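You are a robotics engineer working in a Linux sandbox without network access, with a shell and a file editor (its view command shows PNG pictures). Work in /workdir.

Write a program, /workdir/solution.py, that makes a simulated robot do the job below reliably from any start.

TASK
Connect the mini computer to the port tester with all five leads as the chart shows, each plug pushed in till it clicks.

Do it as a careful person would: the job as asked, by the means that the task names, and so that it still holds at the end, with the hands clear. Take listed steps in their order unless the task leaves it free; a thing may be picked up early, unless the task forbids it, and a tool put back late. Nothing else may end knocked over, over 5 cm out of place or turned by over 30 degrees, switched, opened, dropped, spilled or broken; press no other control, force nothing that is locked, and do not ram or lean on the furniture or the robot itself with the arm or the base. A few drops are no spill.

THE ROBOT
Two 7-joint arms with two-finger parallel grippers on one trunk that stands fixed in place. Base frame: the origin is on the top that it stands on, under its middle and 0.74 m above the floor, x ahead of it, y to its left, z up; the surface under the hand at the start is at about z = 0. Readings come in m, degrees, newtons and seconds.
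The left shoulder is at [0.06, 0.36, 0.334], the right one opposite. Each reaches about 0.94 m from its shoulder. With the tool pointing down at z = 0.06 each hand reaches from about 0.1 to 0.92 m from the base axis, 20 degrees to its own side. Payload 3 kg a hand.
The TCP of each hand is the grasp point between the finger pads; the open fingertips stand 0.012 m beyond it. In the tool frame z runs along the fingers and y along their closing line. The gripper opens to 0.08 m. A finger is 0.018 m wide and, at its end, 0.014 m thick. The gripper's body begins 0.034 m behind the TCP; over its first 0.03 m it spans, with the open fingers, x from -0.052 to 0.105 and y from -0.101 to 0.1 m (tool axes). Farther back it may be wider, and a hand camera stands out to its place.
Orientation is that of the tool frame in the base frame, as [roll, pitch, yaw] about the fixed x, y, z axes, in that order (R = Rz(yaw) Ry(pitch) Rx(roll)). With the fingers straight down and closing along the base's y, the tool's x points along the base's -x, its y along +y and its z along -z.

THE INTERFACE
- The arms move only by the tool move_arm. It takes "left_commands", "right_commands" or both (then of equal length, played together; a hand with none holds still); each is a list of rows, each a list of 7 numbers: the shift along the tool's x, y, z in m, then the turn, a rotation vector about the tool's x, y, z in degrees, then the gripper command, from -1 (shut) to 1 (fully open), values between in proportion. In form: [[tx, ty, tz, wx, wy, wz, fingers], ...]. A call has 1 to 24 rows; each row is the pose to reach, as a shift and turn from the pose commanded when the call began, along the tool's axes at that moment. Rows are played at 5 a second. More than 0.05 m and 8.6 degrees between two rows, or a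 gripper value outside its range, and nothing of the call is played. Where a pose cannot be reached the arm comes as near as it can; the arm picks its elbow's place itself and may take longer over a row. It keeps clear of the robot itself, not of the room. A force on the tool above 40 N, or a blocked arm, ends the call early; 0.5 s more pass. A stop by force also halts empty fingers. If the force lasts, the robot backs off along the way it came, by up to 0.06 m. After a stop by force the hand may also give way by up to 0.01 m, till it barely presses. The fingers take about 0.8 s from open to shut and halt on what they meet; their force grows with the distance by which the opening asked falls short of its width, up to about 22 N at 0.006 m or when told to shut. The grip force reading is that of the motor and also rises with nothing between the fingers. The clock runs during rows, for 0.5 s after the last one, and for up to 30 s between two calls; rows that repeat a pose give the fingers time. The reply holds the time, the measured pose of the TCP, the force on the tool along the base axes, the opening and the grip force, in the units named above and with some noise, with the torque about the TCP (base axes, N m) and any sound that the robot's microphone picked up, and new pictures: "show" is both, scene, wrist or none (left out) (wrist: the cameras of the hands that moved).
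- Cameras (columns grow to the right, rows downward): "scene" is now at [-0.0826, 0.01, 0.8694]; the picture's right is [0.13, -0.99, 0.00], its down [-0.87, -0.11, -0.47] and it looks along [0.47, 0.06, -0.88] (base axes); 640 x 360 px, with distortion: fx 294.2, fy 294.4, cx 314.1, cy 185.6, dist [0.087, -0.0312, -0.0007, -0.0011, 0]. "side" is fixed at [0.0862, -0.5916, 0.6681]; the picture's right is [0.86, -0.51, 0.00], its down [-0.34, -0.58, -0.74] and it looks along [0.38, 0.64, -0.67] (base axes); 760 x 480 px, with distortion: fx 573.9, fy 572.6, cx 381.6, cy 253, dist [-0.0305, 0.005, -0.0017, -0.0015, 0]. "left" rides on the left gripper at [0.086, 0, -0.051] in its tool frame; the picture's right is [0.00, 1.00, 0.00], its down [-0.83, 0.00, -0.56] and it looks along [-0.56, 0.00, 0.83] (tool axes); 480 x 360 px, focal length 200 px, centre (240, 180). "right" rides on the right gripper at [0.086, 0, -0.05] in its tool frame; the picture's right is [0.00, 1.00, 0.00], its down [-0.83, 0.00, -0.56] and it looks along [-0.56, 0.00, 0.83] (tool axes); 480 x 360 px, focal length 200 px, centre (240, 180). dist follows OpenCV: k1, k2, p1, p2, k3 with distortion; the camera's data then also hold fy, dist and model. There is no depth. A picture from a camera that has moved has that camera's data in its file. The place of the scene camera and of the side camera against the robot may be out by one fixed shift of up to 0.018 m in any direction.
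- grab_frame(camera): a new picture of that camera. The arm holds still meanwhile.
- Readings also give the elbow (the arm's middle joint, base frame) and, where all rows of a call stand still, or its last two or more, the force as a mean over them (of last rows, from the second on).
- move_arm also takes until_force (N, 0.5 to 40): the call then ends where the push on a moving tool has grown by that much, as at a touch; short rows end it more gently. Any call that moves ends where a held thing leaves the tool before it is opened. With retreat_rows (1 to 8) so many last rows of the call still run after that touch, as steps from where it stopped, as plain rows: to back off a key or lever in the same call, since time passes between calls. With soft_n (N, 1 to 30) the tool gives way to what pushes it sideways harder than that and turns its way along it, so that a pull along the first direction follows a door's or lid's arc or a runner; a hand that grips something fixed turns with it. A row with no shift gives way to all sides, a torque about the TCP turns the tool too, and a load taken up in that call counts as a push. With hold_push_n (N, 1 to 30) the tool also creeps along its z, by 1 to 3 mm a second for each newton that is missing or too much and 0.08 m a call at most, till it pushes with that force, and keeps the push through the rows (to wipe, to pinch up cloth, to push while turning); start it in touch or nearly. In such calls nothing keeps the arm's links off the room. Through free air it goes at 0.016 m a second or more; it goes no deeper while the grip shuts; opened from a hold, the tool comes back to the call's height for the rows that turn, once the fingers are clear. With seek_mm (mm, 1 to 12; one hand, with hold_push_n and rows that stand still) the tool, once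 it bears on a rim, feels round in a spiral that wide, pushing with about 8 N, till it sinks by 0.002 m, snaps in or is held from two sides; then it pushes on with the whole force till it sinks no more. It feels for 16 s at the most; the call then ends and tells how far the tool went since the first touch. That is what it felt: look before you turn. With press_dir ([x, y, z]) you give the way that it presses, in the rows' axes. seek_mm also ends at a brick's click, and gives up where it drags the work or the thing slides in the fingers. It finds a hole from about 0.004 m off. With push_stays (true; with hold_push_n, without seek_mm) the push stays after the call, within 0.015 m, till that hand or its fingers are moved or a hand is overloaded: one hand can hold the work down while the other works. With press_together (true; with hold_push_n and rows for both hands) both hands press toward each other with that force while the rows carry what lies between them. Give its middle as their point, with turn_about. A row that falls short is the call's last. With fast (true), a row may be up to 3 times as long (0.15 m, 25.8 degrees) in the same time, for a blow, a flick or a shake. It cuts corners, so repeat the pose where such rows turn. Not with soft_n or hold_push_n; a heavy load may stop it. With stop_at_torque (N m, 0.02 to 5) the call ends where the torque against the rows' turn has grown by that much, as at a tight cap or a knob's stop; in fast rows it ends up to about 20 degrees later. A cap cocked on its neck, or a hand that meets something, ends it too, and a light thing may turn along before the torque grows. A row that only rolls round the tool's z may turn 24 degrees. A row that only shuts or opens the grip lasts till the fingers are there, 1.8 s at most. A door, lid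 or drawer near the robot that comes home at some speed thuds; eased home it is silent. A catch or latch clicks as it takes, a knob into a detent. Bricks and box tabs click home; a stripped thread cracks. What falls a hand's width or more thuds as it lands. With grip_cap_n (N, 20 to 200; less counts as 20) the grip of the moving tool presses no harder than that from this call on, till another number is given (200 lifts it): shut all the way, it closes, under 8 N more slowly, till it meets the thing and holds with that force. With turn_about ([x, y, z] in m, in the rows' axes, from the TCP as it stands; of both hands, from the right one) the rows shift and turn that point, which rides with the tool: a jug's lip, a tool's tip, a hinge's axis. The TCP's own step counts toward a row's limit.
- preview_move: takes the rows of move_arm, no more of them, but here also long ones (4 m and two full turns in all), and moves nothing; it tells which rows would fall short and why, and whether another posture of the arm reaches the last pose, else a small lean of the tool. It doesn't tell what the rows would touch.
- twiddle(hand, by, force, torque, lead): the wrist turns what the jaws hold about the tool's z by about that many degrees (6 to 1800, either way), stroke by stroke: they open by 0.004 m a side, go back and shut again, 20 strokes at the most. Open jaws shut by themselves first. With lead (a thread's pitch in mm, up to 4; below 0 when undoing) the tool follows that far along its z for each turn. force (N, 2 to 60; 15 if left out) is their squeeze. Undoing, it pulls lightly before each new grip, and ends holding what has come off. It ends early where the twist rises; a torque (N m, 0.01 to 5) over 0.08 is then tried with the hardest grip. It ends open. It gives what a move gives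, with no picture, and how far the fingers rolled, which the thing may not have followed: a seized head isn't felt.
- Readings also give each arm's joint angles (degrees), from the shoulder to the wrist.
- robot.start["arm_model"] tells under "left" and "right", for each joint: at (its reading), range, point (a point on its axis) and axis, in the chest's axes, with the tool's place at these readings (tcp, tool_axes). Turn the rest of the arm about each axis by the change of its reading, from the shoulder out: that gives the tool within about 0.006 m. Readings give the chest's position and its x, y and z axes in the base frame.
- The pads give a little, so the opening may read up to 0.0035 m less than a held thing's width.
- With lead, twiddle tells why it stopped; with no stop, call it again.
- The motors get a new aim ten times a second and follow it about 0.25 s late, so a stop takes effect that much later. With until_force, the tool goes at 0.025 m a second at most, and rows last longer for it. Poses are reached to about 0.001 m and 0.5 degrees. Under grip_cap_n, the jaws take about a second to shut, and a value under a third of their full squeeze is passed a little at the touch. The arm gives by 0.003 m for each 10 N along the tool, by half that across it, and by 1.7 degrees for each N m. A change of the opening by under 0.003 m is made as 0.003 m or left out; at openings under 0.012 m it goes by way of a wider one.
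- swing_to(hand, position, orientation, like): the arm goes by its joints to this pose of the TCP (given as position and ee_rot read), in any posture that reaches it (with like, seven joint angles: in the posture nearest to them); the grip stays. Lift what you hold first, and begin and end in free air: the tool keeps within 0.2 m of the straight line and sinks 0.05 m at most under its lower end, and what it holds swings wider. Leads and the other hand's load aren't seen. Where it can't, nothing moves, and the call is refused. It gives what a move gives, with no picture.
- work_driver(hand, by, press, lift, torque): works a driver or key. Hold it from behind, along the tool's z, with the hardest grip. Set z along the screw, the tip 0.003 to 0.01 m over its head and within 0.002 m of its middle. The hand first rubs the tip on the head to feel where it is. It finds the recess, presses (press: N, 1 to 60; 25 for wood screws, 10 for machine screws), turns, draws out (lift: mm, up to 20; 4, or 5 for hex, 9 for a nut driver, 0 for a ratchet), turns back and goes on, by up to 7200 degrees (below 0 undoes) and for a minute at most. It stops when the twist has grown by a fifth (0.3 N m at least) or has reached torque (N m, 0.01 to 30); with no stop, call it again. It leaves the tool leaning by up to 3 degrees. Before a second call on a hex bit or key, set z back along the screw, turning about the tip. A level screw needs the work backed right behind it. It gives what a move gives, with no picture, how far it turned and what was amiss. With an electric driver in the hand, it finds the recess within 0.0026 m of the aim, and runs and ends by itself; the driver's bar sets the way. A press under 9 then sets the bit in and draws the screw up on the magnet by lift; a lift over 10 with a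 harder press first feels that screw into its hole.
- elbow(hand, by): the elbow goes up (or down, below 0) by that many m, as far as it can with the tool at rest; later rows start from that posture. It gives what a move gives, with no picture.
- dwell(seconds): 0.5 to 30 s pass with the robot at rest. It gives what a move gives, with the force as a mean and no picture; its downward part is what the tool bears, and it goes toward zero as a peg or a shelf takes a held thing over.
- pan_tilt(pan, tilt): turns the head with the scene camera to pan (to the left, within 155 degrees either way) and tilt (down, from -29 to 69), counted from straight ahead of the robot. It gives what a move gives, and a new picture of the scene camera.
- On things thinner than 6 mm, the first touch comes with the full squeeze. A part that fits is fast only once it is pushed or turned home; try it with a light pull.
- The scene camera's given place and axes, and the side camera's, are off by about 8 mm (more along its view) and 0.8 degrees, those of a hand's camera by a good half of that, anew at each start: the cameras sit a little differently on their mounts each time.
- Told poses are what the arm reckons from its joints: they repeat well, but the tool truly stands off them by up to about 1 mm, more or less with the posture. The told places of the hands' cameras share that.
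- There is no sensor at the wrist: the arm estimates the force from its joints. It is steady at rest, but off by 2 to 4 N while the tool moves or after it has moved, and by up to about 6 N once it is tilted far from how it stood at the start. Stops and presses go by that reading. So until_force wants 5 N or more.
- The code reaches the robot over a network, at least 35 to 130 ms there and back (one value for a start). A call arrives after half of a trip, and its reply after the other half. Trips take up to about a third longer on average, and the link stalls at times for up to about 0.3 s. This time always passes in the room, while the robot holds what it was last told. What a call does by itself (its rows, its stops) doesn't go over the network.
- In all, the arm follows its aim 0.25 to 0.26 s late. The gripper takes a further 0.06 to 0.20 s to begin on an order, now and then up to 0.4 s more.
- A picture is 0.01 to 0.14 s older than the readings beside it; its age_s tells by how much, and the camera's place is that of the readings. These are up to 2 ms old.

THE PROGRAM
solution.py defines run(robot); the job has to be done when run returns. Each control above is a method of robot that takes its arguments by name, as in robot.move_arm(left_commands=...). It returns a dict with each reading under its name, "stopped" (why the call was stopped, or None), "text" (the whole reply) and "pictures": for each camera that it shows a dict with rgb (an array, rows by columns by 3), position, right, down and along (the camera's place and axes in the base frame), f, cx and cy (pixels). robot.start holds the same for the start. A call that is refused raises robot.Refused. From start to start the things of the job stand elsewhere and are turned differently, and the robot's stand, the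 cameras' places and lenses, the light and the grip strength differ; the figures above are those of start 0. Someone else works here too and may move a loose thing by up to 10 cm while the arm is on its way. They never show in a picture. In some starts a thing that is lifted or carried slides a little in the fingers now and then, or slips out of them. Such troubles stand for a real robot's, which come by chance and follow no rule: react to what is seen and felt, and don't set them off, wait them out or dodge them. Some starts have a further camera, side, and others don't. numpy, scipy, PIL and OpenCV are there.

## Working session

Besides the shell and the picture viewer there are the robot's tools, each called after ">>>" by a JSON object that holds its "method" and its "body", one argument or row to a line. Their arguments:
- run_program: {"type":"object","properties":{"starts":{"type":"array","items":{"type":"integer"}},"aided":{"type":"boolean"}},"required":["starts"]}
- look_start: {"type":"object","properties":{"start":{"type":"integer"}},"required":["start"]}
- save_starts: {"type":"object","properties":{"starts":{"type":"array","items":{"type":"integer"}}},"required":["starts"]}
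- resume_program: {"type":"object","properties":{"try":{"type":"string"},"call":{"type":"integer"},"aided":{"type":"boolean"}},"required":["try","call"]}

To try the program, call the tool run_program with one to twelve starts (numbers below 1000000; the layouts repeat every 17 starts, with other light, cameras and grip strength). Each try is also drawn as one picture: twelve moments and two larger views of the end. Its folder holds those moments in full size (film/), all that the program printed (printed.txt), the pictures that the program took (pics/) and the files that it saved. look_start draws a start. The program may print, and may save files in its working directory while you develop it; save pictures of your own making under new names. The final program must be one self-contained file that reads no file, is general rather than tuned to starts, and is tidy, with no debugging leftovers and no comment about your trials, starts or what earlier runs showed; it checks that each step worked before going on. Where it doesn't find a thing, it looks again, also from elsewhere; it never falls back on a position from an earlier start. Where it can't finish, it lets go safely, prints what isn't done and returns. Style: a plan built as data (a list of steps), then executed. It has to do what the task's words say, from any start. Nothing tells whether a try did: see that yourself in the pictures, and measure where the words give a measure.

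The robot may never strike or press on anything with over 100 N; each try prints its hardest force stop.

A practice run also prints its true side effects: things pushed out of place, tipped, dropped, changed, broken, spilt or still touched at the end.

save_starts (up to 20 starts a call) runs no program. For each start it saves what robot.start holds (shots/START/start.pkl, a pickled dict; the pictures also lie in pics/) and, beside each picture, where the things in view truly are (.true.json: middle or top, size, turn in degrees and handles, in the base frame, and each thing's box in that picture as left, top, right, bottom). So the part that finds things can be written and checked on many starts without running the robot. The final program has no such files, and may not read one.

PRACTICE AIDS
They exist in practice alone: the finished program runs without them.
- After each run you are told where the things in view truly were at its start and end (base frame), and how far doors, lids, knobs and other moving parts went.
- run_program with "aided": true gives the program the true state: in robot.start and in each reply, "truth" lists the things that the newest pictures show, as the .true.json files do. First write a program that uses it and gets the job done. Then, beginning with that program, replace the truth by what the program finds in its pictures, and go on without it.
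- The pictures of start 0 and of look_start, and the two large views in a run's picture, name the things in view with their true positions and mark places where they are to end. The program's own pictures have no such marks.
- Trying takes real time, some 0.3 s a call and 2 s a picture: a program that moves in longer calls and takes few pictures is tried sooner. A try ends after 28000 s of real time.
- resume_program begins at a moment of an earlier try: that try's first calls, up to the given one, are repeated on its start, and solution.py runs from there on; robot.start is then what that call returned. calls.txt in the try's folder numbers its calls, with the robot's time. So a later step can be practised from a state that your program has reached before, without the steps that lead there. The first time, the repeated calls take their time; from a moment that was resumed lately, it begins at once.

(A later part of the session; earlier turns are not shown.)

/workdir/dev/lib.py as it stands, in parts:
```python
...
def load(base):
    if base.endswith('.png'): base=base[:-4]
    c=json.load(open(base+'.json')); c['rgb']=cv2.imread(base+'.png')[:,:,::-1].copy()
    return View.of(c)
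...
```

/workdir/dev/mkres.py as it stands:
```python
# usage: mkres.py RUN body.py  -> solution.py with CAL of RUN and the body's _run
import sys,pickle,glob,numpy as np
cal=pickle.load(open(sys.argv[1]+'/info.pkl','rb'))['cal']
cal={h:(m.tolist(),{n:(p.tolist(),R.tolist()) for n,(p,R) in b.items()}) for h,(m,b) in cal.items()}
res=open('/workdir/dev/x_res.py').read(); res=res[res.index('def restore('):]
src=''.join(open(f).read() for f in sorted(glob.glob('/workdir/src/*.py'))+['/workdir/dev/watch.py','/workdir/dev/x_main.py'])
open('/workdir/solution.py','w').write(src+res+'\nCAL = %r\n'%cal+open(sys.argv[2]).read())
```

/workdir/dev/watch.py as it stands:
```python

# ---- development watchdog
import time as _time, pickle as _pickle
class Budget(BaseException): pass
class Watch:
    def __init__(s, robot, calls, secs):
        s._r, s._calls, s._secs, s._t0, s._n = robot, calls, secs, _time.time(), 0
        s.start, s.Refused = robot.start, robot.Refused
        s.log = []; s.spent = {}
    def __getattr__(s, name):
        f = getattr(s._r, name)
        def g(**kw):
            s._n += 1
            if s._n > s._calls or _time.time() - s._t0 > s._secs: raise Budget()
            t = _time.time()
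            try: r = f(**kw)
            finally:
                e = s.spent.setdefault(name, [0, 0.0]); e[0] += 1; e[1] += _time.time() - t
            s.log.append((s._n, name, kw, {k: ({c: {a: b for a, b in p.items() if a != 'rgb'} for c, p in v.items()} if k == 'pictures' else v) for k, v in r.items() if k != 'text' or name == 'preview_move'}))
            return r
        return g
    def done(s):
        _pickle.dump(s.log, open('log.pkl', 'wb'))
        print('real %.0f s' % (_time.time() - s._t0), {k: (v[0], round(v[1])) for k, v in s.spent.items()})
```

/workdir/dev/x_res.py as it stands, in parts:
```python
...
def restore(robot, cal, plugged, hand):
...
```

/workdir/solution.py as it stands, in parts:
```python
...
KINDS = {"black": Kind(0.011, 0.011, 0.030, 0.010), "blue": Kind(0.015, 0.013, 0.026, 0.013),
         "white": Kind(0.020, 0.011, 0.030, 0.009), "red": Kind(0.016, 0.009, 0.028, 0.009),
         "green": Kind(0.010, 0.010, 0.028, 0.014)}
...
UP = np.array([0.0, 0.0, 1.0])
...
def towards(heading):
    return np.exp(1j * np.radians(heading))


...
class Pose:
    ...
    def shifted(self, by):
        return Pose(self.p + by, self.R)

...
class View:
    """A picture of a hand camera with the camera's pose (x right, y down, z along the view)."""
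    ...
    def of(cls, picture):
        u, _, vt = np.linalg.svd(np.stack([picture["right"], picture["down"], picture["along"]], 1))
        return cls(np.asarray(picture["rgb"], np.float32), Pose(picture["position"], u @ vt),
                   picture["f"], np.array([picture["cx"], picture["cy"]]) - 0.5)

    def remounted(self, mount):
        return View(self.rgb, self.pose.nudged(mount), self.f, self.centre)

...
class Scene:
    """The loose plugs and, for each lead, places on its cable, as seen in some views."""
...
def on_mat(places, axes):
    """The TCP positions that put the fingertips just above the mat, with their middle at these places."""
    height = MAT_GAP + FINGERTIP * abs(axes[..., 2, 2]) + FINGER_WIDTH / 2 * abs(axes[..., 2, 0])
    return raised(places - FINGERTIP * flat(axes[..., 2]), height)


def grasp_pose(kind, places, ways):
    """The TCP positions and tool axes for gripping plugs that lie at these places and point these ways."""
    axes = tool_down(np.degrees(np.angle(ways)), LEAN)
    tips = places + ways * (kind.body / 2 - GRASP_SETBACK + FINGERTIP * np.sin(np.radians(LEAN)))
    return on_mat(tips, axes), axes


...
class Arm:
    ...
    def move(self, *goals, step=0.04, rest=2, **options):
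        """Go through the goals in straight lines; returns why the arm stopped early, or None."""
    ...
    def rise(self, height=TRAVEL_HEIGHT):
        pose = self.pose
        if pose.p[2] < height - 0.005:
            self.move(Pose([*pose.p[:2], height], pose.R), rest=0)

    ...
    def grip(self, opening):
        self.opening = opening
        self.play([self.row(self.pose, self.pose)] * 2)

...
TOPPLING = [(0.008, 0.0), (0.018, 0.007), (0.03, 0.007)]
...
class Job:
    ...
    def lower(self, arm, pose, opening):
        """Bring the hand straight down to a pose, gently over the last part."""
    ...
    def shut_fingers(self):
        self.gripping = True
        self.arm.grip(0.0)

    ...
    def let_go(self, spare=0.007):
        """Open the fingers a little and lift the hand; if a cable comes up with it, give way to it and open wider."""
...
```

>>> {"method": "run_program", "body": {
  "starts": [125,127,128,129,132,136,137,140,148,150,152,165]
}}

```text
start 125: the program ran to its end; ended at 3087 s after 1628 calls; force stops 4, the hardest at 40 N; side effects: none; picture: runs/023_start125/film.png
truly, at the start (base frame, m): black lead middle [0.388, 0.051, 0.002]; black plug middle [0.334, 0.297, 0.006], turned 12.0 degrees; black plug middle [0.439, -0.195, 0.006], turned -168.0 degrees; blue lead middle [0.246, 0.092, 0.002]; blue plug middle [0.224, 0.352, 0.007], turned 5.0 degrees; blue plug middle [0.266, -0.169, 0.007], turned -175.0 degrees; white lead middle [0.402, 0.153, 0.003]; white plug middle [0.393, 0.416, 0.006], turned 2.0 degrees; white plug middle [0.408, -0.111, 0.006], turned -177.0 degrees; red lead middle [0.207, 0.023, 0.002]; red plug middle [0.195, 0.275, 0.005], turned 2.0 degrees; red plug middle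 [0.217, -0.229, 0.005], turned -178.0 degrees; green lead middle [0.276, 0.185, 0.002]; green plug middle [0.272, 0.446, 0.005], turned 0.0 degrees; green plug middle [0.276, -0.076, 0.005], turned -180.0 degrees; port tester middle [0.491, 0.038, 0.039], turned -90.0 degrees
truly, at the end (base frame, m): black lead middle [0.315, 0.177, 0.012]; black plug middle [0.426, 0.334, 0.029], turned -91.0 degrees; black plug middle [0.427, 0.074, 0.03], turned -90.0 degrees; blue lead middle [0.311, 0.139, 0.015]; blue plug middle [0.43, 0.298, 0.03], turned -90.0 degrees; blue plug middle [0.431, 0.002, 0.03], turned -90.0 degrees; white lead middle [0.293, 0.193, 0.013]; white plug middle [0.426, 0.262, 0.03], turned -90.0 degrees; white plug middle [0.426, 0.11, 0.03], turned -90.0 degrees; red lead middle [0.306, 0.093, 0.015]; red plug middle [0.428, 0.226, 0.03], turned -90.0 degrees; red plug middle [0.427, -0.034, 0.03], turned -90.0 degrees; green lead middle [0.295, 0.096, 0.014]; green plug middle [0.43, 0.19, 0.03], turned -90.0 degrees; green plug middle [0.43, 0.038, 0.03], turned -90.0 degrees
Trying again, as the plug slipped out of the fingers.
Trying again, as the fingers came down on something.
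Trying again, as the lead resists.
Trying again, as the lead resists.
Trying again, as the fingers came down on something.
Trying again, as the lead resists.
Trying again, as the lead resists.
Trying again, as the lead resists.
All five leads are connected.

start 127: the program ran to its end; ended at 1186 s after 590 calls; force stops 2, the hardest at 40 N; side effects: none; picture: runs/023_start127/film.png
truly, at the start (base frame, m): black lead middle [0.326, 0.04, 0.002]; black plug middle [0.32, 0.292, 0.006], turned 1.0 degrees; black plug middle [0.329, -0.211, 0.006], turned -179.0 degrees; blue lead middle [0.365, -0.061, 0.003]; blue plug middle [0.402, 0.191, 0.007], turned 3.0 degrees; blue plug middle [0.319, -0.314, 0.007], turned 170.0 degrees; white lead middle [0.403, -0.055, 0.002]; white plug middle [0.373, 0.207, 0.006], turned 0.0 degrees; white plug middle [0.435, -0.316, 0.006], turned -172.0 degrees; red lead middle [0.263, -0.018, 0.002]; red plug middle [0.261, 0.235, 0.005], turned 0.0 degrees; red plug middle [0.264, -0.27, 0.005], turned -180.0 degrees; green lead middle [0.357, 0.118, 0.002]; green plug middle [0.333, 0.378, 0.005], turned 6.0 degrees; green plug middle [0.383, -0.14, 0.005], turned -179.0 degrees; wiring chart middle [0.656, 0.106, 0.158], turned -90.0 degrees
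truly, at the end (base frame, m): black lead middle [0.32, 0.114, 0.016]; black plug middle [0.427, 0.234, 0.03], turned -90.0 degrees; black plug middle [0.427, -0.026, 0.03], turned -90.0 degrees; blue lead middle [0.319, 0.027, 0.013]; blue plug middle [0.431, 0.198, 0.03], turned -90.0 degrees; blue plug middle [0.431, -0.098, 0.03], turned -90.0 degrees; white lead middle [0.346, 0.029, 0.019]; white plug middle [0.426, 0.162, 0.03], turned -90.0 degrees; white plug middle [0.427, 0.01, 0.03], turned -90.0 degrees; red lead middle [0.306, 0.0, 0.014]; red plug middle [0.427, 0.126, 0.03], turned -90.0 degrees; red plug middle [0.428, -0.134, 0.03], turned -90.0 degrees; green lead middle [0.301, 0.049, 0.014]; green plug middle [0.43, 0.09, 0.03], turned -90.0 degrees; green plug middle [0.43, -0.062, 0.03], turned -90.0 degrees
Trying again, as the fingers came down on something.
Trying again, as the fingers came down on something.
All five leads are connected.

start 128: the program ran to its end; ended at 1153 s after 575 calls; force stops 1, the hardest at 40 N; side effects: none; picture: runs/023_start128/film.png
truly, at the start (base frame, m): black lead middle [0.327, -0.001, 0.003]; black plug middle [0.321, 0.251, 0.006], turned 5.0 degrees; black plug middle [0.326, -0.253, 0.006], turned 180.0 degrees; blue lead middle [0.3, 0.133, 0.002]; blue plug middle [0.361, 0.386, 0.007], turned -9.0 degrees; blue plug middle [0.233, -0.119, 0.007], turned 167.0 degrees; white lead middle [0.404, 0.127, 0.002]; white plug middle [0.435, 0.388, 0.006], turned -7.0 degrees; white plug middle [0.37, -0.135, 0.006], turned 173.0 degrees; red lead middle [0.211, -0.018, 0.002]; red plug middle [0.196, 0.234, 0.005], turned 4.0 degrees; red plug middle [0.228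, -0.27, 0.005], turned -176.0 degrees; green lead middle [0.257, 0.056, 0.003]; green plug middle [0.257, 0.315, 0.005], turned -4.0 degrees; green plug middle [0.272, -0.201, 0.005], turned 177.0 degrees; wiring chart middle [0.658, 0.024, 0.158], turned -92.0 degrees
truly, at the end (base frame, m): black lead middle [0.311, 0.09, 0.01]; black plug middle [0.427, 0.234, 0.03], turned -90.0 degrees; black plug middle [0.427, -0.026, 0.03], turned -90.0 degrees; blue lead middle [0.315, 0.067, 0.014]; blue plug middle [0.43, 0.198, 0.03], turned -90.0 degrees; blue plug middle [0.43, -0.098, 0.03], turned -90.0 degrees; white lead middle [0.323, 0.059, 0.014]; white plug middle [0.427, 0.162, 0.03], turned -90.0 degrees; white plug middle [0.426, 0.01, 0.03], turned -90.0 degrees; red lead middle [0.306, -0.003, 0.015]; red plug middle [0.427, 0.126, 0.03], turned -90.0 degrees; red plug middle [0.427, -0.134, 0.03], turned -90.0 degrees; green lead middle [0.293, 0.031, 0.014]; green plug middle [0.43, 0.09, 0.03], turned -90.0 degrees; green plug middle [0.43, -0.062, 0.03], turned -90.0 degrees
All five leads are connected.

start 129: the program ran to its end; ended at 998 s after 492 calls; force stops 0; side effects: none; picture: runs/023_start129/film.png
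truly, at the start (base frame, m): black lead middle [0.275, -0.054, 0.002]; black plug middle [0.244, 0.195, 0.006], turned 6.0 degrees; black plug middle [0.3, -0.304, 0.006], turned -174.0 degrees; blue lead middle [0.209, 0.113, 0.002]; blue plug middle [0.19, 0.374, 0.007], turned 4.0 degrees; blue plug middle [0.224, -0.148, 0.007], turned -176.0 degrees; white lead middle [0.347, -0.008, 0.002]; white plug middle [0.352, 0.256, 0.006], turned -1.0 degrees; white plug middle [0.339, -0.271, 0.006], turned 179.0 degrees; red lead middle [0.263, 0.032, 0.003]; red plug middle [0.262, 0.282, 0.005], turned 8.0 degrees; red plug middle [0.255, -0.219, 0.005], turned 179.0 degrees; green lead middle [0.392, 0.145, 0.002]; green plug middle [0.394, 0.406, 0.005], turned -1.0 degrees; green plug middle [0.387, -0.116, 0.005], turned 179.0 degrees; wiring chart middle [0.662, 0.035, 0.158], turned -88.0 degrees
truly, at the end (base frame, m): black lead middle [0.307, 0.093, 0.012]; black plug middle [0.427, 0.234, 0.03], turned -90.0 degrees; black plug middle [0.427, -0.026, 0.03], turned -90.0 degrees; blue lead middle [0.31, 0.051, 0.014]; blue plug middle [0.43, 0.198, 0.03], turned -90.0 degrees; blue plug middle [0.43, -0.098, 0.03], turned -90.0 degrees; white lead middle [0.307, 0.041, 0.013]; white plug middle [0.426, 0.162, 0.03], turned -90.0 degrees; white plug middle [0.427, 0.01, 0.03], turned -90.0 degrees; red lead middle [0.306, 0.002, 0.016]; red plug middle [0.427, 0.126, 0.03], turned -90.0 degrees; red plug middle [0.427, -0.134, 0.03], turned -91.0 degrees; green lead middle [0.348, -0.005, 0.012]; green plug middle [0.43, 0.09, 0.03], turned -90.0 degrees; green plug middle [0.43, -0.062, 0.03], turned -90.0 degrees
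All five leads are connected.

start 132: the program ran to its end; ended at 1011 s after 495 calls; force stops 1, the hardest at 40 N; side effects: none; picture: runs/023_start132/film.png
truly, at the start (base frame, m): black lead middle [0.321, 0.202, 0.002]; black plug middle [0.314, 0.454, 0.006], turned 1.0 degrees; black plug middle [0.327, -0.05, 0.006], turned -178.0 degrees; blue lead middle [0.211, 0.065, 0.002]; blue plug middle [0.166, 0.322, 0.007], turned 10.0 degrees; blue plug middle [0.254, -0.193, 0.007], turned -170.0 degrees; white lead middle [0.375, 0.185, 0.002]; white plug middle [0.359, 0.448, 0.006], turned 3.0 degrees; white plug middle [0.387, -0.078, 0.006], turned -177.0 degrees; red lead middle [0.267, 0.17, 0.002]; red plug middle [0.263, 0.422, 0.005], turned 1.0 degrees; red plug middle [0.269, -0.083, 0.005], turned -179.0 degrees; green lead middle [0.339, 0.079, 0.002]; green plug middle [0.35, 0.34, 0.005], turned -3.0 degrees; green plug middle [0.325, -0.182, 0.005], turned 177.0 degrees; port tester middle [0.491, 0.038, 0.039], turned -90.0 degrees
truly, at the end (base frame, m): black lead middle [0.305, 0.207, 0.012]; black plug middle [0.427, 0.334, 0.03], turned -90.0 degrees; black plug middle [0.427, 0.074, 0.03], turned -90.0 degrees; blue lead middle [0.309, 0.151, 0.015]; blue plug middle [0.43, 0.298, 0.03], turned -90.0 degrees; blue plug middle [0.431, 0.002, 0.03], turned -90.0 degrees; white lead middle [0.323, 0.135, 0.013]; white plug middle [0.426, 0.262, 0.03], turned -90.0 degrees; white plug middle [0.426, 0.11, 0.03], turned -90.0 degrees; red lead middle [0.31, 0.11, 0.013]; red plug middle [0.428, 0.226, 0.03], turned -90.0 degrees; red plug middle [0.427, -0.034, 0.03], turned -90.0 degrees;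 green lead middle [0.294, 0.099, 0.013]; green plug middle [0.43, 0.19, 0.03], turned -90.0 degrees; green plug middle [0.43, 0.038, 0.03], turned -90.0 degrees
All five leads are connected.

start 136: the program ran to its end; ended at 1178 s after 581 calls; force stops 0; side effects: none; picture: runs/023_start136/film.png
truly, at the start (base frame, m): black lead middle [0.362, 0.062, 0.004]; black plug middle [0.394, 0.296, 0.007], turned 14.0 degrees; black plug middle [0.334, -0.181, 0.006], turned -177.0 degrees; blue lead middle [0.265, 0.176, 0.003]; blue plug middle [0.322, 0.432, 0.007], turned -13.0 degrees; blue plug middle [0.207, -0.078, 0.007], turned 169.0 degrees; white lead middle [0.347, 0.109, 0.004]; white plug middle [0.337, 0.365, 0.006], turned 6.0 degrees; white plug middle [0.407, -0.141, 0.007], turned -160.0 degrees; red lead middle [0.369, -0.009, 0.005]; red plug middle [0.401, 0.218, 0.009], turned -57.0 degrees; red plug middle [0.382, -0.259, 0.005], turned 176.0 degrees; green lead middle [0.255, -0.02, 0.002]; green plug middle [0.204, 0.236, 0.005], turned 10.0 degrees; green plug middle [0.303, -0.277, 0.005], turned -169.0 degrees; wiring chart middle [0.663, -0.004, 0.158], turned -90.0 degrees
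truly, at the end (base frame, m): black lead middle [0.314, 0.092, 0.01]; black plug middle [0.427, 0.234, 0.03], turned -90.0 degrees; black plug middle [0.427, -0.026, 0.03], turned -90.0 degrees; blue lead middle [0.309, 0.054, 0.014]; blue plug middle [0.431, 0.198, 0.03], turned -90.0 degrees; blue plug middle [0.431, -0.098, 0.03], turned -90.0 degrees; white lead middle [0.289, 0.075, 0.011]; white plug middle [0.426, 0.162, 0.03], turned -90.0 degrees; white plug middle [0.426, 0.01, 0.03], turned -90.0 degrees; red lead middle [0.323, 0.016, 0.012]; red plug middle [0.428, 0.126, 0.03], turned -90.0 degrees; red plug middle [0.427, -0.134, 0.03], turned -90.0 degrees; green lead middle [0.291, 0.017, 0.015]; green plug middle [0.43, 0.09, 0.03], turned -90.0 degrees; green plug middle [0.43, -0.062, 0.03], turned -90.0 degrees
Trying again, as the fingers came down on something.
All five leads are connected.

start 137: the program ran to its end; ended at 1590 s after 776 calls; force stops 0; side effects: none; picture: runs/023_start137/film.png
truly, at the start (base frame, m): black lead middle [0.28, -0.074, 0.002]; black plug middle [0.275, 0.177, 0.006], turned 1.0 degrees; black plug middle [0.283, -0.326, 0.006], turned -179.0 degrees; blue lead middle [0.223, -0.111, 0.003]; blue plug middle [0.233, 0.148, 0.007], turned -2.0 degrees; blue plug middle [0.183, -0.369, 0.007], turned 174.0 degrees; white lead middle [0.357, -0.001, 0.002]; white plug middle [0.382, 0.262, 0.006], turned -6.0 degrees; white plug middle [0.33, -0.263, 0.006], turned 174.0 degrees; red lead middle [0.204, -0.093, 0.002]; red plug middle [0.154, 0.153, 0.005], turned 7.0 degrees; red plug middle [0.246, -0.339, 0.005], turned -176.0 degrees; green lead middle [0.328, 0.069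, 0.002]; green plug middle [0.353, 0.328, 0.005], turned -6.0 degrees; green plug middle [0.3, -0.191, 0.005], turned 174.0 degrees; mini computer middle [0.441, 0.112, 0.028], turned -90.0 degrees
truly, at the end (base frame, m): black lead middle [0.259, 0.041, 0.012]; black plug middle [0.377, 0.184, 0.03], turned 78.0 degrees; black plug middle [0.377, -0.076, 0.03], turned -99.0 degrees; blue lead middle [0.263, -0.013, 0.013]; blue plug middle [0.381, 0.148, 0.03], turned -90.0 degrees; blue plug middle [0.38, -0.148, 0.03], turned -90.0 degrees; white lead middle [0.284, 0.074, 0.016]; white plug middle [0.376, 0.112, 0.03], turned -90.0 degrees; white plug middle [0.376, -0.04, 0.03], turned -90.0 degrees; red lead middle [0.256, -0.048, 0.014]; red plug middle [0.377, 0.076, 0.029], turned -90.0 degrees; red plug middle [0.377, -0.184, 0.03], turned -90.0 degrees; green lead middle [0.283, 0.008, 0.016]; green plug middle [0.38, 0.04, 0.03], turned -90.0 degrees; green plug middle [0.38, -0.112, 0.03], turned -90.0 degrees
Trying again, as the lead resists.
Trying again, as the lead resists.
Trying again, as the plug slipped out of the fingers.
Trying again, as the lead resists.
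Trying again, as the lead resists.
All five leads are connected.

start 140: the program ran to its end; ended at 1428 s after 715 calls; force stops 2, the hardest at 40 N; side effects: none; picture: runs/023_start140/film.png
truly, at the start (base frame, m): black lead middle [0.389, 0.036, 0.004]; black plug middle [0.344, 0.283, 0.006], turned 6.0 degrees; black plug middle [0.438, -0.21, 0.006], turned -168.0 degrees; blue lead middle [0.187, 0.113, 0.002]; blue plug middle [0.209, 0.374, 0.007], turned -5.0 degrees; blue plug middle [0.161, -0.147, 0.007], turned 175.0 degrees; white lead middle [0.378, 0.162, 0.003]; white plug middle [0.385, 0.424, 0.006], turned -2.0 degrees; white plug middle [0.37, -0.1, 0.006], turned 179.0 degrees; red lead middle [0.292, -0.022, 0.002]; red plug middle [0.263, 0.228, 0.005], turned 6.0 degrees; red plug middle [0.315, -0.273, 0.005], turned -174.0 degrees; green lead middle [0.268, 0.07, 0.003]; green plug middle [0.303, 0.326, 0.005], turned -6.0 degrees; green plug middle [0.244, -0.188, 0.005], turned 174.0 degrees; mini computer middle [0.491, 0.212, 0.028], turned -90.0 degrees
truly, at the end (base frame, m): black lead middle [0.326, 0.127, 0.013]; black plug middle [0.427, 0.284, 0.03], turned -90.0 degrees; black plug middle [0.427, 0.024, 0.03], turned -90.0 degrees; blue lead middle [0.309, 0.101, 0.013]; blue plug middle [0.431, 0.248, 0.03], turned -90.0 degrees; blue plug middle [0.431, -0.048, 0.03], turned -90.0 degrees; white lead middle [0.392, 0.193, 0.015]; white plug middle [0.426, 0.212, 0.031], turned -89.0 degrees; white plug middle [0.426, 0.06, 0.03], turned -90.0 degrees; red lead middle [0.308, 0.042, 0.011]; red plug middle [0.427, 0.176, 0.03], turned -90.0 degrees; red plug middle [0.427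, -0.084, 0.03], turned -90.0 degrees; green lead middle [0.294, 0.046, 0.012]; green plug middle [0.43, 0.14, 0.03], turned -90.0 degrees; green plug middle [0.43, -0.012, 0.03], turned -90.0 degrees
Trying again, as the lead resists.
All five leads are connected.

start 148: the program ran to its end; ended at 1234 s after 591 calls; force stops 0; side effects: none; picture: runs/023_start148/film.png
truly, at the start (base frame, m): black lead middle [0.278, -0.066, 0.002]; black plug middle [0.268, 0.186, 0.006], turned 3.0 degrees; black plug middle [0.283, -0.318, 0.006], turned -178.0 degrees; blue lead middle [0.242, 0.163, 0.005]; blue plug middle [0.312, 0.409, 0.007], turned -10.0 degrees; blue plug middle [0.19, -0.088, 0.007], turned 166.0 degrees; white lead middle [0.321, 0.034, 0.002]; white plug middle [0.335, 0.295, 0.006], turned -3.0 degrees; white plug middle [0.301, -0.229, 0.006], turned 177.0 degrees; red lead middle [0.206, -0.033, 0.002]; red plug middle [0.209, 0.219, 0.005], turned -1.0 degrees; red plug middle [0.201, -0.286, 0.005], turned 179.0 degrees; green lead middle [0.299, 0.139, 0.003]; green plug middle [0.232, 0.39, 0.005], turned 7.0 degrees; green plug middle [0.342, -0.115, 0.005], turned -179.0 degrees; port tester middle [0.441, -0.062, 0.039], turned -90.0 degrees
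truly, at the end (base frame, m): black lead middle [0.259, 0.09, 0.015]; black plug middle [0.377, 0.234, 0.03], turned -90.0 degrees; black plug middle [0.377, -0.026, 0.03], turned -90.0 degrees; blue lead middle [0.259, 0.055, 0.015]; blue plug middle [0.38, 0.198, 0.03], turned -90.0 degrees; blue plug middle [0.381, -0.098, 0.03], turned -90.0 degrees; white lead middle [0.263, 0.037, 0.015]; white plug middle [0.376, 0.162, 0.03], turned -90.0 degrees; white plug middle [0.376, 0.01, 0.03], turned -90.0 degrees; red lead middle [0.257, 0.001, 0.013]; red plug middle [0.377, 0.126, 0.03], turned -90.0 degrees; red plug middle [0.378, -0.134, 0.03], turned -90.0 degrees; green lead middle [0.263, 0.053, 0.014]; green plug middle [0.38, 0.09, 0.03], turned -90.0 degrees; green plug middle [0.38, -0.062, 0.03], turned -90.0 degrees
Trying again, as the plug did not click in.
All five leads are connected.

start 150: the program ran to its end; ended at 1463 s after 742 calls; force stops 0; side effects: none; picture: runs/023_start150/film.png
truly, at the start (base frame, m): black lead middle [0.331, -0.063, 0.004]; black plug middle [0.303, 0.186, 0.008], turned 1.0 degrees; black plug middle [0.378, -0.31, 0.006], turned -171.0 degrees; blue lead middle [0.311, 0.151, 0.004]; blue plug middle [0.262, 0.407, 0.007], turned 10.0 degrees; blue plug middle [0.36, -0.104, 0.007], turned -171.0 degrees; white lead middle [0.341, 0.108, 0.003]; white plug middle [0.376, 0.369, 0.006], turned -7.0 degrees; white plug middle [0.311, -0.153, 0.006], turned -177.0 degrees; red lead middle [0.346, -0.07, 0.003]; red plug middle [0.341, 0.181, 0.005], turned 6.0 degrees; red plug middle [0.344, -0.322, 0.005], turned 180.0 degrees; green lead middle [0.281, 0.001, 0.002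]; green plug middle [0.338, 0.255, 0.005], turned -12.0 degrees; green plug middle [0.221, -0.253, 0.005], turned 167.0 degrees; mini computer middle [0.441, 0.162, 0.028], turned -90.0 degrees
truly, at the end (base frame, m): black lead middle [0.259, 0.09, 0.015]; black plug middle [0.377, 0.234, 0.03], turned -90.0 degrees; black plug middle [0.377, -0.026, 0.03], turned -90.0 degrees; blue lead middle [0.265, 0.058, 0.016]; blue plug middle [0.381, 0.198, 0.03], turned -90.0 degrees; blue plug middle [0.381, -0.098, 0.03], turned -90.0 degrees; white lead middle [0.264, 0.103, 0.015]; white plug middle [0.376, 0.162, 0.03], turned -90.0 degrees; white plug middle [0.377, 0.01, 0.03], turned -90.0 degrees; red lead middle [0.259, -0.014, 0.012]; red plug middle [0.377, 0.126, 0.03], turned -90.0 degrees; red plug middle [0.378, -0.134, 0.03], turned -90.0 degrees; green lead middle [0.247, 0.001, 0.014]; green plug middle [0.38, 0.09, 0.03], turned -90.0 degrees; green plug middle [0.38, -0.062, 0.03], turned -90.0 degrees
Trying again, as the fingers came down on something.
Trying again, as the fingers came down on something.
Trying again, as the lead resists.
All five leads are connected.

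start 152: the program ran to its end; ended at 1124 s after 546 calls; force stops 0; side effects: none; picture: runs/023_start152/film.png
truly, at the start (base frame, m): black lead middle [0.343, -0.036, 0.002]; black plug middle [0.351, 0.215, 0.006], turned -2.0 degrees; black plug middle [0.332, -0.288, 0.006], turned 178.0 degrees; blue lead middle [0.221, 0.061, 0.003]; blue plug middle [0.224, 0.318, 0.007], turned -11.0 degrees; blue plug middle [0.146, -0.173, 0.007], turned 140.0 degrees; white lead middle [0.382, 0.058, 0.002]; white plug middle [0.364, 0.321, 0.006], turned 4.0 degrees; white plug middle [0.398, -0.205, 0.006], turned -176.0 degrees; red lead middle [0.19, -0.069, 0.002]; red plug middle [0.136, 0.177, 0.005], turned 12.0 degrees; red plug middle [0.243, -0.316, 0.005], turned -168.0 degrees; green lead middle [0.296, 0.085, 0.002]; green plug middle [0.287, 0.346, 0.005], turned 2.0 degrees; green plug middle [0.302, -0.176, 0.005], turned -178.0 degrees; port tester middle [0.491, -0.062, 0.039], turned -90.0 degrees
truly, at the end (base frame, m): black lead middle [0.306, 0.097, 0.013]; black plug middle [0.427, 0.234, 0.03], turned -90.0 degrees; black plug middle [0.427, -0.026, 0.03], turned -90.0 degrees; blue lead middle [0.311, 0.057, 0.013]; blue plug middle [0.431, 0.198, 0.03], turned -90.0 degrees; blue plug middle [0.431, -0.098, 0.03], turned -90.0 degrees; white lead middle [0.328, 0.045, 0.014]; white plug middle [0.426, 0.162, 0.03], turned -90.0 degrees; white plug middle [0.426, 0.01, 0.03], turned -90.0 degrees; red lead middle [0.313, -0.021, 0.013]; red plug middle [0.427, 0.126, 0.03], turned -90.0 degrees; red plug middle [0.428, -0.134, 0.03], turned -90.0 degrees; green lead middle [0.315, 0.052, 0.013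]; green plug middle [0.43, 0.09, 0.03], turned -90.0 degrees; green plug middle [0.43, -0.062, 0.03], turned -90.0 degrees
All five leads are connected.

start 165: the program ran to its end; ended at 5393 s after 2888 calls; force stops 0; side effects: none; picture: runs/023_start165/film.png
truly, at the start (base frame, m): black lead middle [0.278, -0.066, 0.002]; black plug middle [0.268, 0.186, 0.006], turned 3.0 degrees; black plug middle [0.283, -0.318, 0.006], turned -178.0 degrees; blue lead middle [0.242, 0.163, 0.005]; blue plug middle [0.312, 0.409, 0.007], turned -10.0 degrees; blue plug middle [0.19, -0.088, 0.007], turned 166.0 degrees; white lead middle [0.321, 0.034, 0.002]; white plug middle [0.335, 0.295, 0.006], turned -3.0 degrees; white plug middle [0.301, -0.229, 0.006], turned 177.0 degrees; red lead middle [0.206, -0.033, 0.002]; red plug middle [0.209, 0.219, 0.005], turned -1.0 degrees; red plug middle [0.201, -0.286, 0.005], turned 179.0 degrees; green lead middle [0.299, 0.139, 0.003]; green plug middle [0.232, 0.39, 0.005], turned 7.0 degrees; green plug middle [0.342, -0.115, 0.005], turned -179.0 degrees; port tester middle [0.441, -0.062, 0.039], turned -90.0 degrees
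truly, at the end (base frame, m): black lead middle [0.296, 0.11, 0.015]; black plug middle [0.375, 0.235, 0.03], turned -90.0 degrees; black plug middle [0.376, -0.025, 0.03], turned -91.0 degrees; blue lead middle [0.198, 0.022, 0.011]; blue plug middle [0.224, 0.127, 0.008], turned -117.0 degrees; blue plug middle [0.374, -0.095, 0.029], turned -99.0 degrees; white lead middle [0.299, 0.047, 0.011]; white plug middle [0.376, 0.163, 0.03], turned -92.0 degrees; white plug middle [0.376, 0.01, 0.03], turned -88.0 degrees; red lead middle [0.228, -0.036, 0.01]; red plug middle [0.333, 0.098, 0.005], turned -72.0 degrees; red plug middle [0.373, -0.13, 0.03], turned -106.0 degrees; green lead middle [0.248, 0.007, 0.014]; green plug middle [0.38, 0.091, 0.03], turned -90.0 degrees; green plug middle [0.38, -0.062, 0.03], turned -90.0 degrees
as the plug slipped out of the fingers.
Trying again, as the lead resists.
Trying again, as the plug slipped out of the fingers.
The blue plug has come out of the computer.
Trying again, as the lead resists.
Trying again, as the lead resists.
Trying again, as the lead resists.
Trying again, as the fingers came down on something.
Trying again, as the plug stood on its edge.
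Trying again, as the fingers came down on something.
Trying again, as the fingers came down on something.
Trying again, as the plug stood on its edge.
Trying again, as the plug stood on its edge.
Trying again, as the plug stood on its edge.
Trying again, as the plug stood on its edge.
Trying again, as the plug stood on its edge.
Trying again, as the plug stood on its edge.
Trying again, as the fingers came down on something.
Trying again, as the plug stood on its edge.
Trying again, as the plug stood on its edge.
Trying again, as the plug stood on its edge.
Trying again, as the plug stood on its edge.
Trying again, as the plug stood on its edge.
Trying again, as the plug stood on its edge.
Trying again, as the plug stood on its edge.
Trying again, as the plug stood on its edge.
Trying again, as the plug stood on its edge.
Trying again, as the plug stood on its edge.
Trying again, as the plug stood on its edge.
Trying again, as the plug stood on its edge.
Trying again, as the plug stood on its edge.
Trying again, as the plug has slid back in the fingers.
Trying again, as the plug stood on its edge.
Trying again, as the plug stood on its edge.
Trying again, as the plug stood on its edge.
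Trying again, as the plug stood on its edge.
Trying again, as the plug stood on its edge.
Trying again, as the plug stood on its edge.
Trying again, as the plug slipped out of the fingers.
Trying again, as the plug stood on its edge.
Trying again, as the plug stood on its edge.
Trying again, as the plug stood on its edge.
Trying again, as the plug stood on its edge.
Trying again, as the plug stood on its edge.
Trying again, as the lead resists.
Trying again, as the fingers came down on something.
Trying again, as the plug stood on its edge.
Trying again, as the plug stood on its edge.
Trying again, as the plug stood on its edge.
Trying again, as the plug stood on its edge.
Trying again, as the plug stood on its edge.
Trying again, as the plug stood on its edge.
Trying again, as the plug stood on its edge.
The red plug has come out of the computer.
Not connected: blue lead to computer, red lead to computer
```

```bash
cd /workdir; cp -r src src_023; cp solution.py v/solution_023.py; uniq -c runs/023_start165/printed.txt | cut -c1-110 | head -24; python - <<'E'
import json,glob,numpy as np,cv2
d='runs/023_start165'
fs=sorted(glob.glob(d+'/pics/*.json'),key=lambda f:int(f.split('/')[-1].split('_')[0]))
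fs=[f for f in fs if not f.split('/')[-1].startswith('000')]
gc=[l.split() for l in open(d+'/calls.txt') if 'grab_frame' in l]
sv=[]
for f,c in zip(fs,gc):
    j=json.load(open(f))
    if j['position'][2]>0.32 and j['position'][1]>0.1: sv.append((c[0],f))
print(len(sv))
ims=[]
for n,f in [sv[i] for i in (8,14,18,22,26,30,35,42,50,60,75,95)]:
    im=np.clip(cv2.imread(f[:-5]+'.png')*1.4,0,255).astype(np.uint8)[:260,:360]; im=cv2.resize(im,None,fx=1.3,fy=1.3)
    cv2.putText(im,n,(400,20),0,0.6,(0,255,255),2); ims.append(im)
cv2.imwrite('v/a.png',np.vstack([np.hstack(ims[i:i+3]) for i in (0,3,6,9)]))
E
```

```text
      1 Trying again, as the lead resists.
      1 Trying again, as the plug slipped out of the fingers.
      1 Trying again, as the lead resists.
      1 Trying again, as the plug slipped out of the fingers.
      1 The blue plug has come out of the computer.
      3 Trying again, as the lead resists.
      1 Trying again, as the fingers came down on something.
      1 Trying again, as the plug stood on its edge.
      2 Trying again, as the fingers came down on something.
      6 Trying again, as the plug stood on its edge.
      1 Trying again, as the fingers came down on something.
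     13 Trying again, as the plug stood on its edge.
      1 Trying again, as the plug has slid back in the fingers.
      6 Trying again, as the plug stood on its edge.
      1 Trying again, as the plug slipped out of the fingers.
      5 Trying again, as the plug stood on its edge.
      1 Trying again, as the lead resists.
      1 Trying again, as the fingers came down on something.
      7 Trying again, as the plug stood on its edge.
      1 The red plug has come out of the computer.
      1 Not connected: blue lead to computer, red lead to computer
110
```

View /workdir/v/a.png

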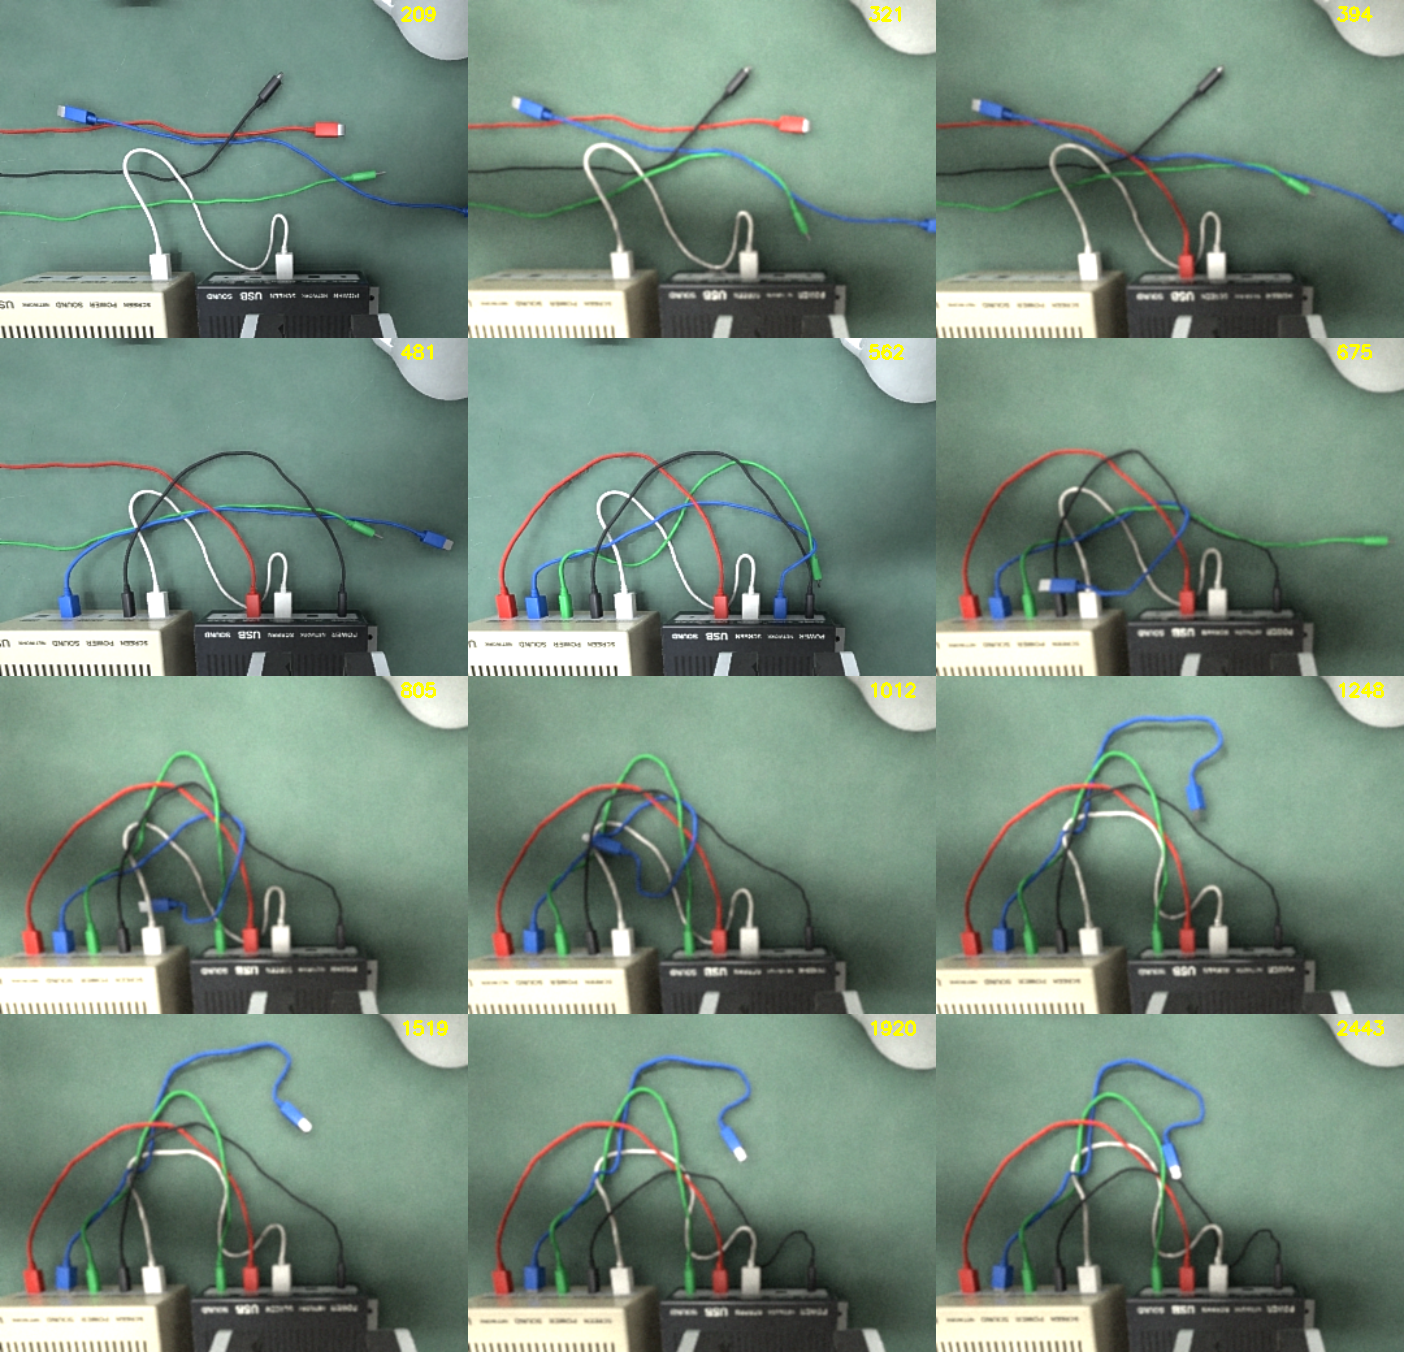

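```bash
cd /workdir; cat > dev/b6.py <<'E'
def _run(robot):
    job = restore(robot, CAL, [], 'right'); job.rig.arms['left'].parked = True
    arm = job.rig.arms['left']
    def truth():
        r = robot.grab_frame(camera='left')
        T = [t for t in r['truth'] if t['name'] == 'blue plug']
        return min(T, key=lambda t: t['centre'][1]), r
    place, heading = 0.224 - 0.148j, -86.0
    kind = KINDS['blue']; side = 1
    for mode in ('old', 'new', 'old', 'new', 'new', 'old'):
        pose = Pose(*grasp_pose(kind, place - 0.0065 * towards(heading), towards(heading)))
        try: job.lower(arm, pose, 0.034)
        except Setback as e: print(e); job.let_go(); break
        job.shut_fingers(); b = arm.width + 0.0008
        arm.grip(arm.width + 0.02); side = -side
        low = Pose([*arm.pose.p[:2], on_mat(0j, arm.pose.R)[2] + 0.006], arm.pose.R)
        path = TOPPLING if mode == 'old' else [(0.009, 0), (0.01 + 0.3 * b, 0.5 * b), (0.01 + b, 0.75 * b), (0.03, 0.75 * b)]
        arm.move(*[low.shifted(a * side * low.R[:, 1] + u * UP) for a, u in path], step=0.002, until_force=6)
        job.gripping = False; arm.rise()
        t, r = truth()
        print(mode, side, 'gripped %.4f' % b, t['centre'], t['yaw'], t['foot_top_z'])
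        place = complex(*t['centre'][:2])
        sc = Scene([View.of(r['pictures']['left']).remounted(arm.mount)], arm.boxes, [])
        ps = [p for p in sc.plugs if p.colour == 'blue' and abs(p.place - place) < 0.02]
        if ps: heading = ps[0].pose.heading
    pose = Pose(*grasp_pose(kind, place - 0.0065 * towards(heading), towards(heading)))
    job.lower(arm, pose, 0.034); job.shut_fingers(); print('last', arm.width + 0.0008); job.let_go()
E
python dev/mkres.py runs/016_start112 dev/b6.py; python -m py_compile solution.py; head -5 runs/016_start112/printed.txt
```

```text
  look c14 c lid 0.98 None 0.97 0.98 0.98 0.98 0.94
  look c17 t lid 1.00 None 0.97 0.98 0.98 0.98 0.97
  look c31 c lid 0.98 None 0.97 0.99 0.98 0.98 0.95
  look c33 t lid 1.00 None 0.96 0.98 0.97 0.98 0.94
#0 c43 green>t [ 386. -110.] h-91 s1.26 sweep 0.013 
```

>>> {"method": "resume_program", "body": {
  "try": "016_start112",
  "call": 2,
  "aided": true
}}

```text
start 112: the program ran to its end; ended at 123 s after 66 calls; force stops 0; side effects: none; picture: runs/024_start112/film.png
truly, at the start (base frame, m): black lead middle [0.275, -0.054, 0.002]; black plug middle [0.244, 0.195, 0.006], turned 6.0 degrees; black plug middle [0.3, -0.304, 0.006], turned -174.0 degrees; blue lead middle [0.209, 0.113, 0.002]; blue plug middle [0.19, 0.374, 0.007], turned 4.0 degrees; blue plug middle [0.224, -0.148, 0.007], turned -176.0 degrees; white lead middle [0.347, -0.008, 0.002]; white plug middle [0.352, 0.256, 0.006], turned -1.0 degrees; white plug middle [0.339, -0.271, 0.006], turned 179.0 degrees; red lead middle [0.263, 0.032, 0.003]; red plug middle [0.262, 0.282, 0.005], turned 8.0 degrees; red plug middle [0.255, -0.219, 0.005], turned 179.0 degrees; green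 lead middle [0.392, 0.145, 0.002]; green plug middle [0.394, 0.406, 0.005], turned -1.0 degrees; green plug middle [0.387, -0.116, 0.005], turned 179.0 degrees; port tester middle [0.491, -0.062, 0.039], turned -90.0 degrees
truly, at the end (base frame, m): black lead middle [0.275, -0.054, 0.002]; black plug middle [0.244, 0.195, 0.006], turned 6.0 degrees; black plug middle [0.3, -0.304, 0.006], turned -174.0 degrees; blue lead middle [0.206, 0.113, 0.002]; blue plug middle [0.19, 0.374, 0.007], turned 4.0 degrees; blue plug middle [0.22, -0.149, 0.007], turned -175.0 degrees; white lead middle [0.347, -0.008, 0.002]; white plug middle [0.352, 0.256, 0.006], turned -1.0 degrees; white plug middle [0.339, -0.271, 0.006], turned 179.0 degrees; red lead middle [0.263, 0.032, 0.003]; red plug middle [0.262, 0.282, 0.005], turned 8.0 degrees; red plug middle [0.255, -0.219, 0.005], turned 179.0 degrees; green lead middle [0.392, 0.145, 0.002]; green plug middle [0.394, 0.406, 0.005], turned -1.0 degrees; green plug middle [0.387, -0.116, 0.005], turned 179.0 degrees; port tester middle [0.491, -0.062, 0.039], turned -90.0 degrees
old -1 gripped 0.0151 [0.203, -0.148, 0.007] 178.0 [0.0, 0.013]
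new 1 gripped 0.0151 [0.212, -0.148, 0.007] 180.0 [0.0, 0.013]
old -1 gripped 0.0151 [0.199, -0.149, 0.007] 178.0 [0.0, 0.013]
new 1 gripped 0.0151 [0.206, -0.149, 0.007] -180.0 [0.0, 0.013]
new -1 gripped 0.0151 [0.202, -0.149, 0.007] 180.0 [0.0, 0.013]
old 1 gripped 0.0151 [0.22, -0.148, 0.007] -175.0 [0.0, 0.013]
last 0.0151
real 137 s {'swing_to': (2, 3), 'elbow': (1, 1), 'move_arm': (57, 125), 'grab_frame': (6, 6)}
```

```bash
cd /workdir; cp v/solution_023.py solution.py
```

```text
(no output)
```

```bash
cd /workdir; cmp solution.py runs/023_start152/solution.py && echo identical; python -m py_compile solution.py; grep -n -i "truth\|open(\|pickle\|debug\|start [0-9]" solution.py; wc -l solution.py; tail -18 solution.py; grep -c "slipped\|left the tool" runs/023_start*/printed.txt
```

```text
identical
1368 solution.py
        for arm in self.rig.arms.values():
            with suppress(Setback):
                arm.park()


def run(robot):
    job = Job(robot)
    plan = [Step("find_boxes", dict(arm=job.rig.arms["left"])), Step("inspect"),
            Step("find_boxes", dict(arm=job.rig.arms["right"])), Step("inspect"),
            Step("connect_all")]
    try:
        job.execute(plan)
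    except Setback as setback:
        print(f"Stopped, as {setback}.")
    job.finish()
    missing = [f"{colour} lead to {name}" for colour in CHART for name in BOXES if (colour, name) not in job.plugged]
    missing += ["a plug that is in its socket but has not clicked"] * job.unclicked
    print("Not connected: " + ", ".join(missing) if missing else "All five leads are connected.")
runs/023_start125/printed.txt:1
runs/023_start127/printed.txt:0
runs/023_start128/printed.txt:0
runs/023_start129/printed.txt:0
runs/023_start132/printed.txt:0
runs/023_start136/printed.txt:0
runs/023_start137/printed.txt:1
runs/023_start140/printed.txt:0
runs/023_start148/printed.txt:0
runs/023_start150/printed.txt:0
runs/023_start152/printed.txt:0
runs/023_start165/printed.txt:3
```

View /workdir/runs/023_start150/film.png

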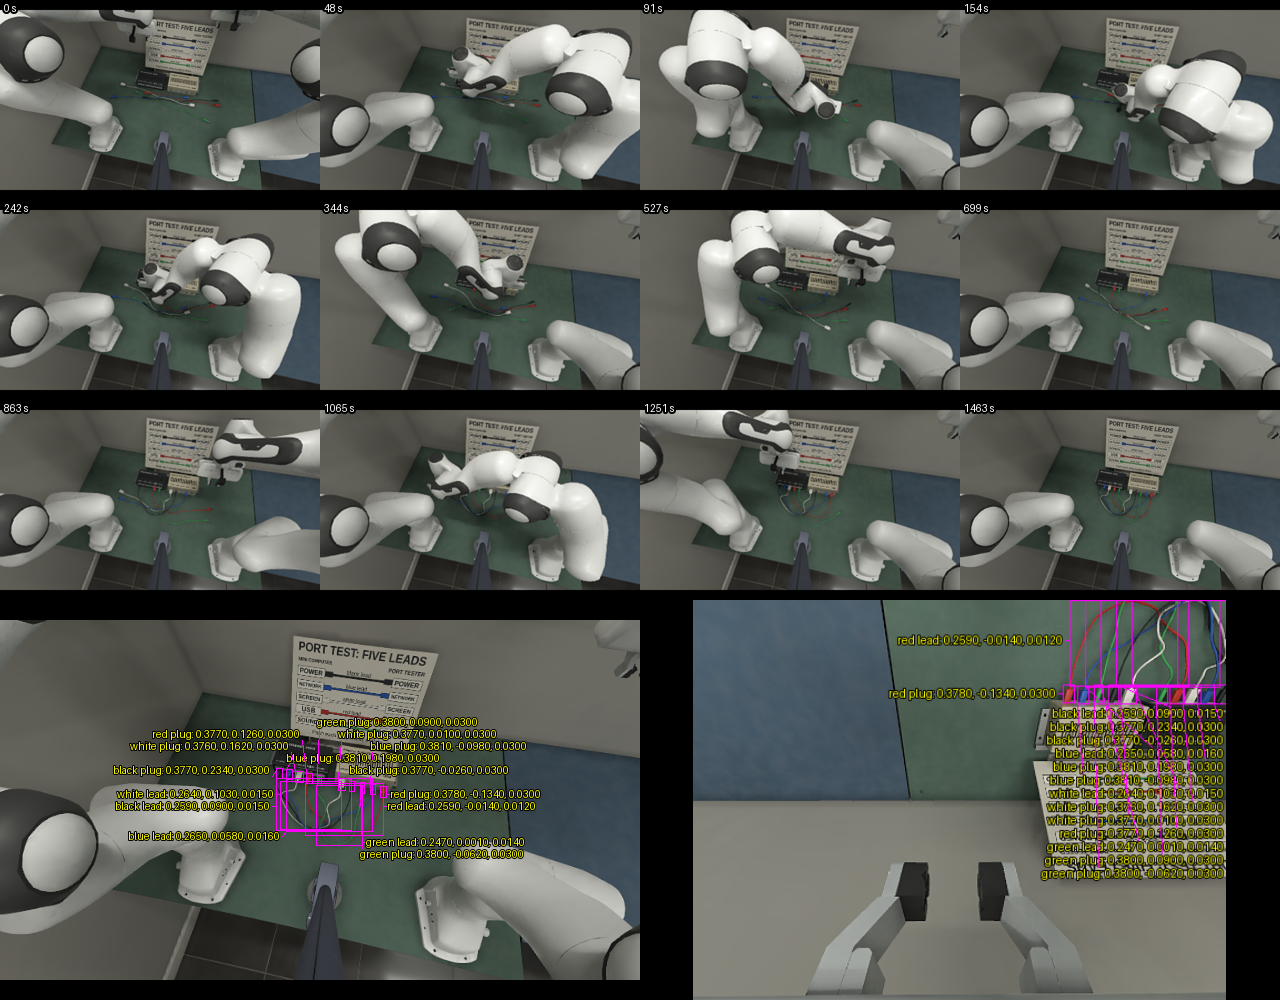

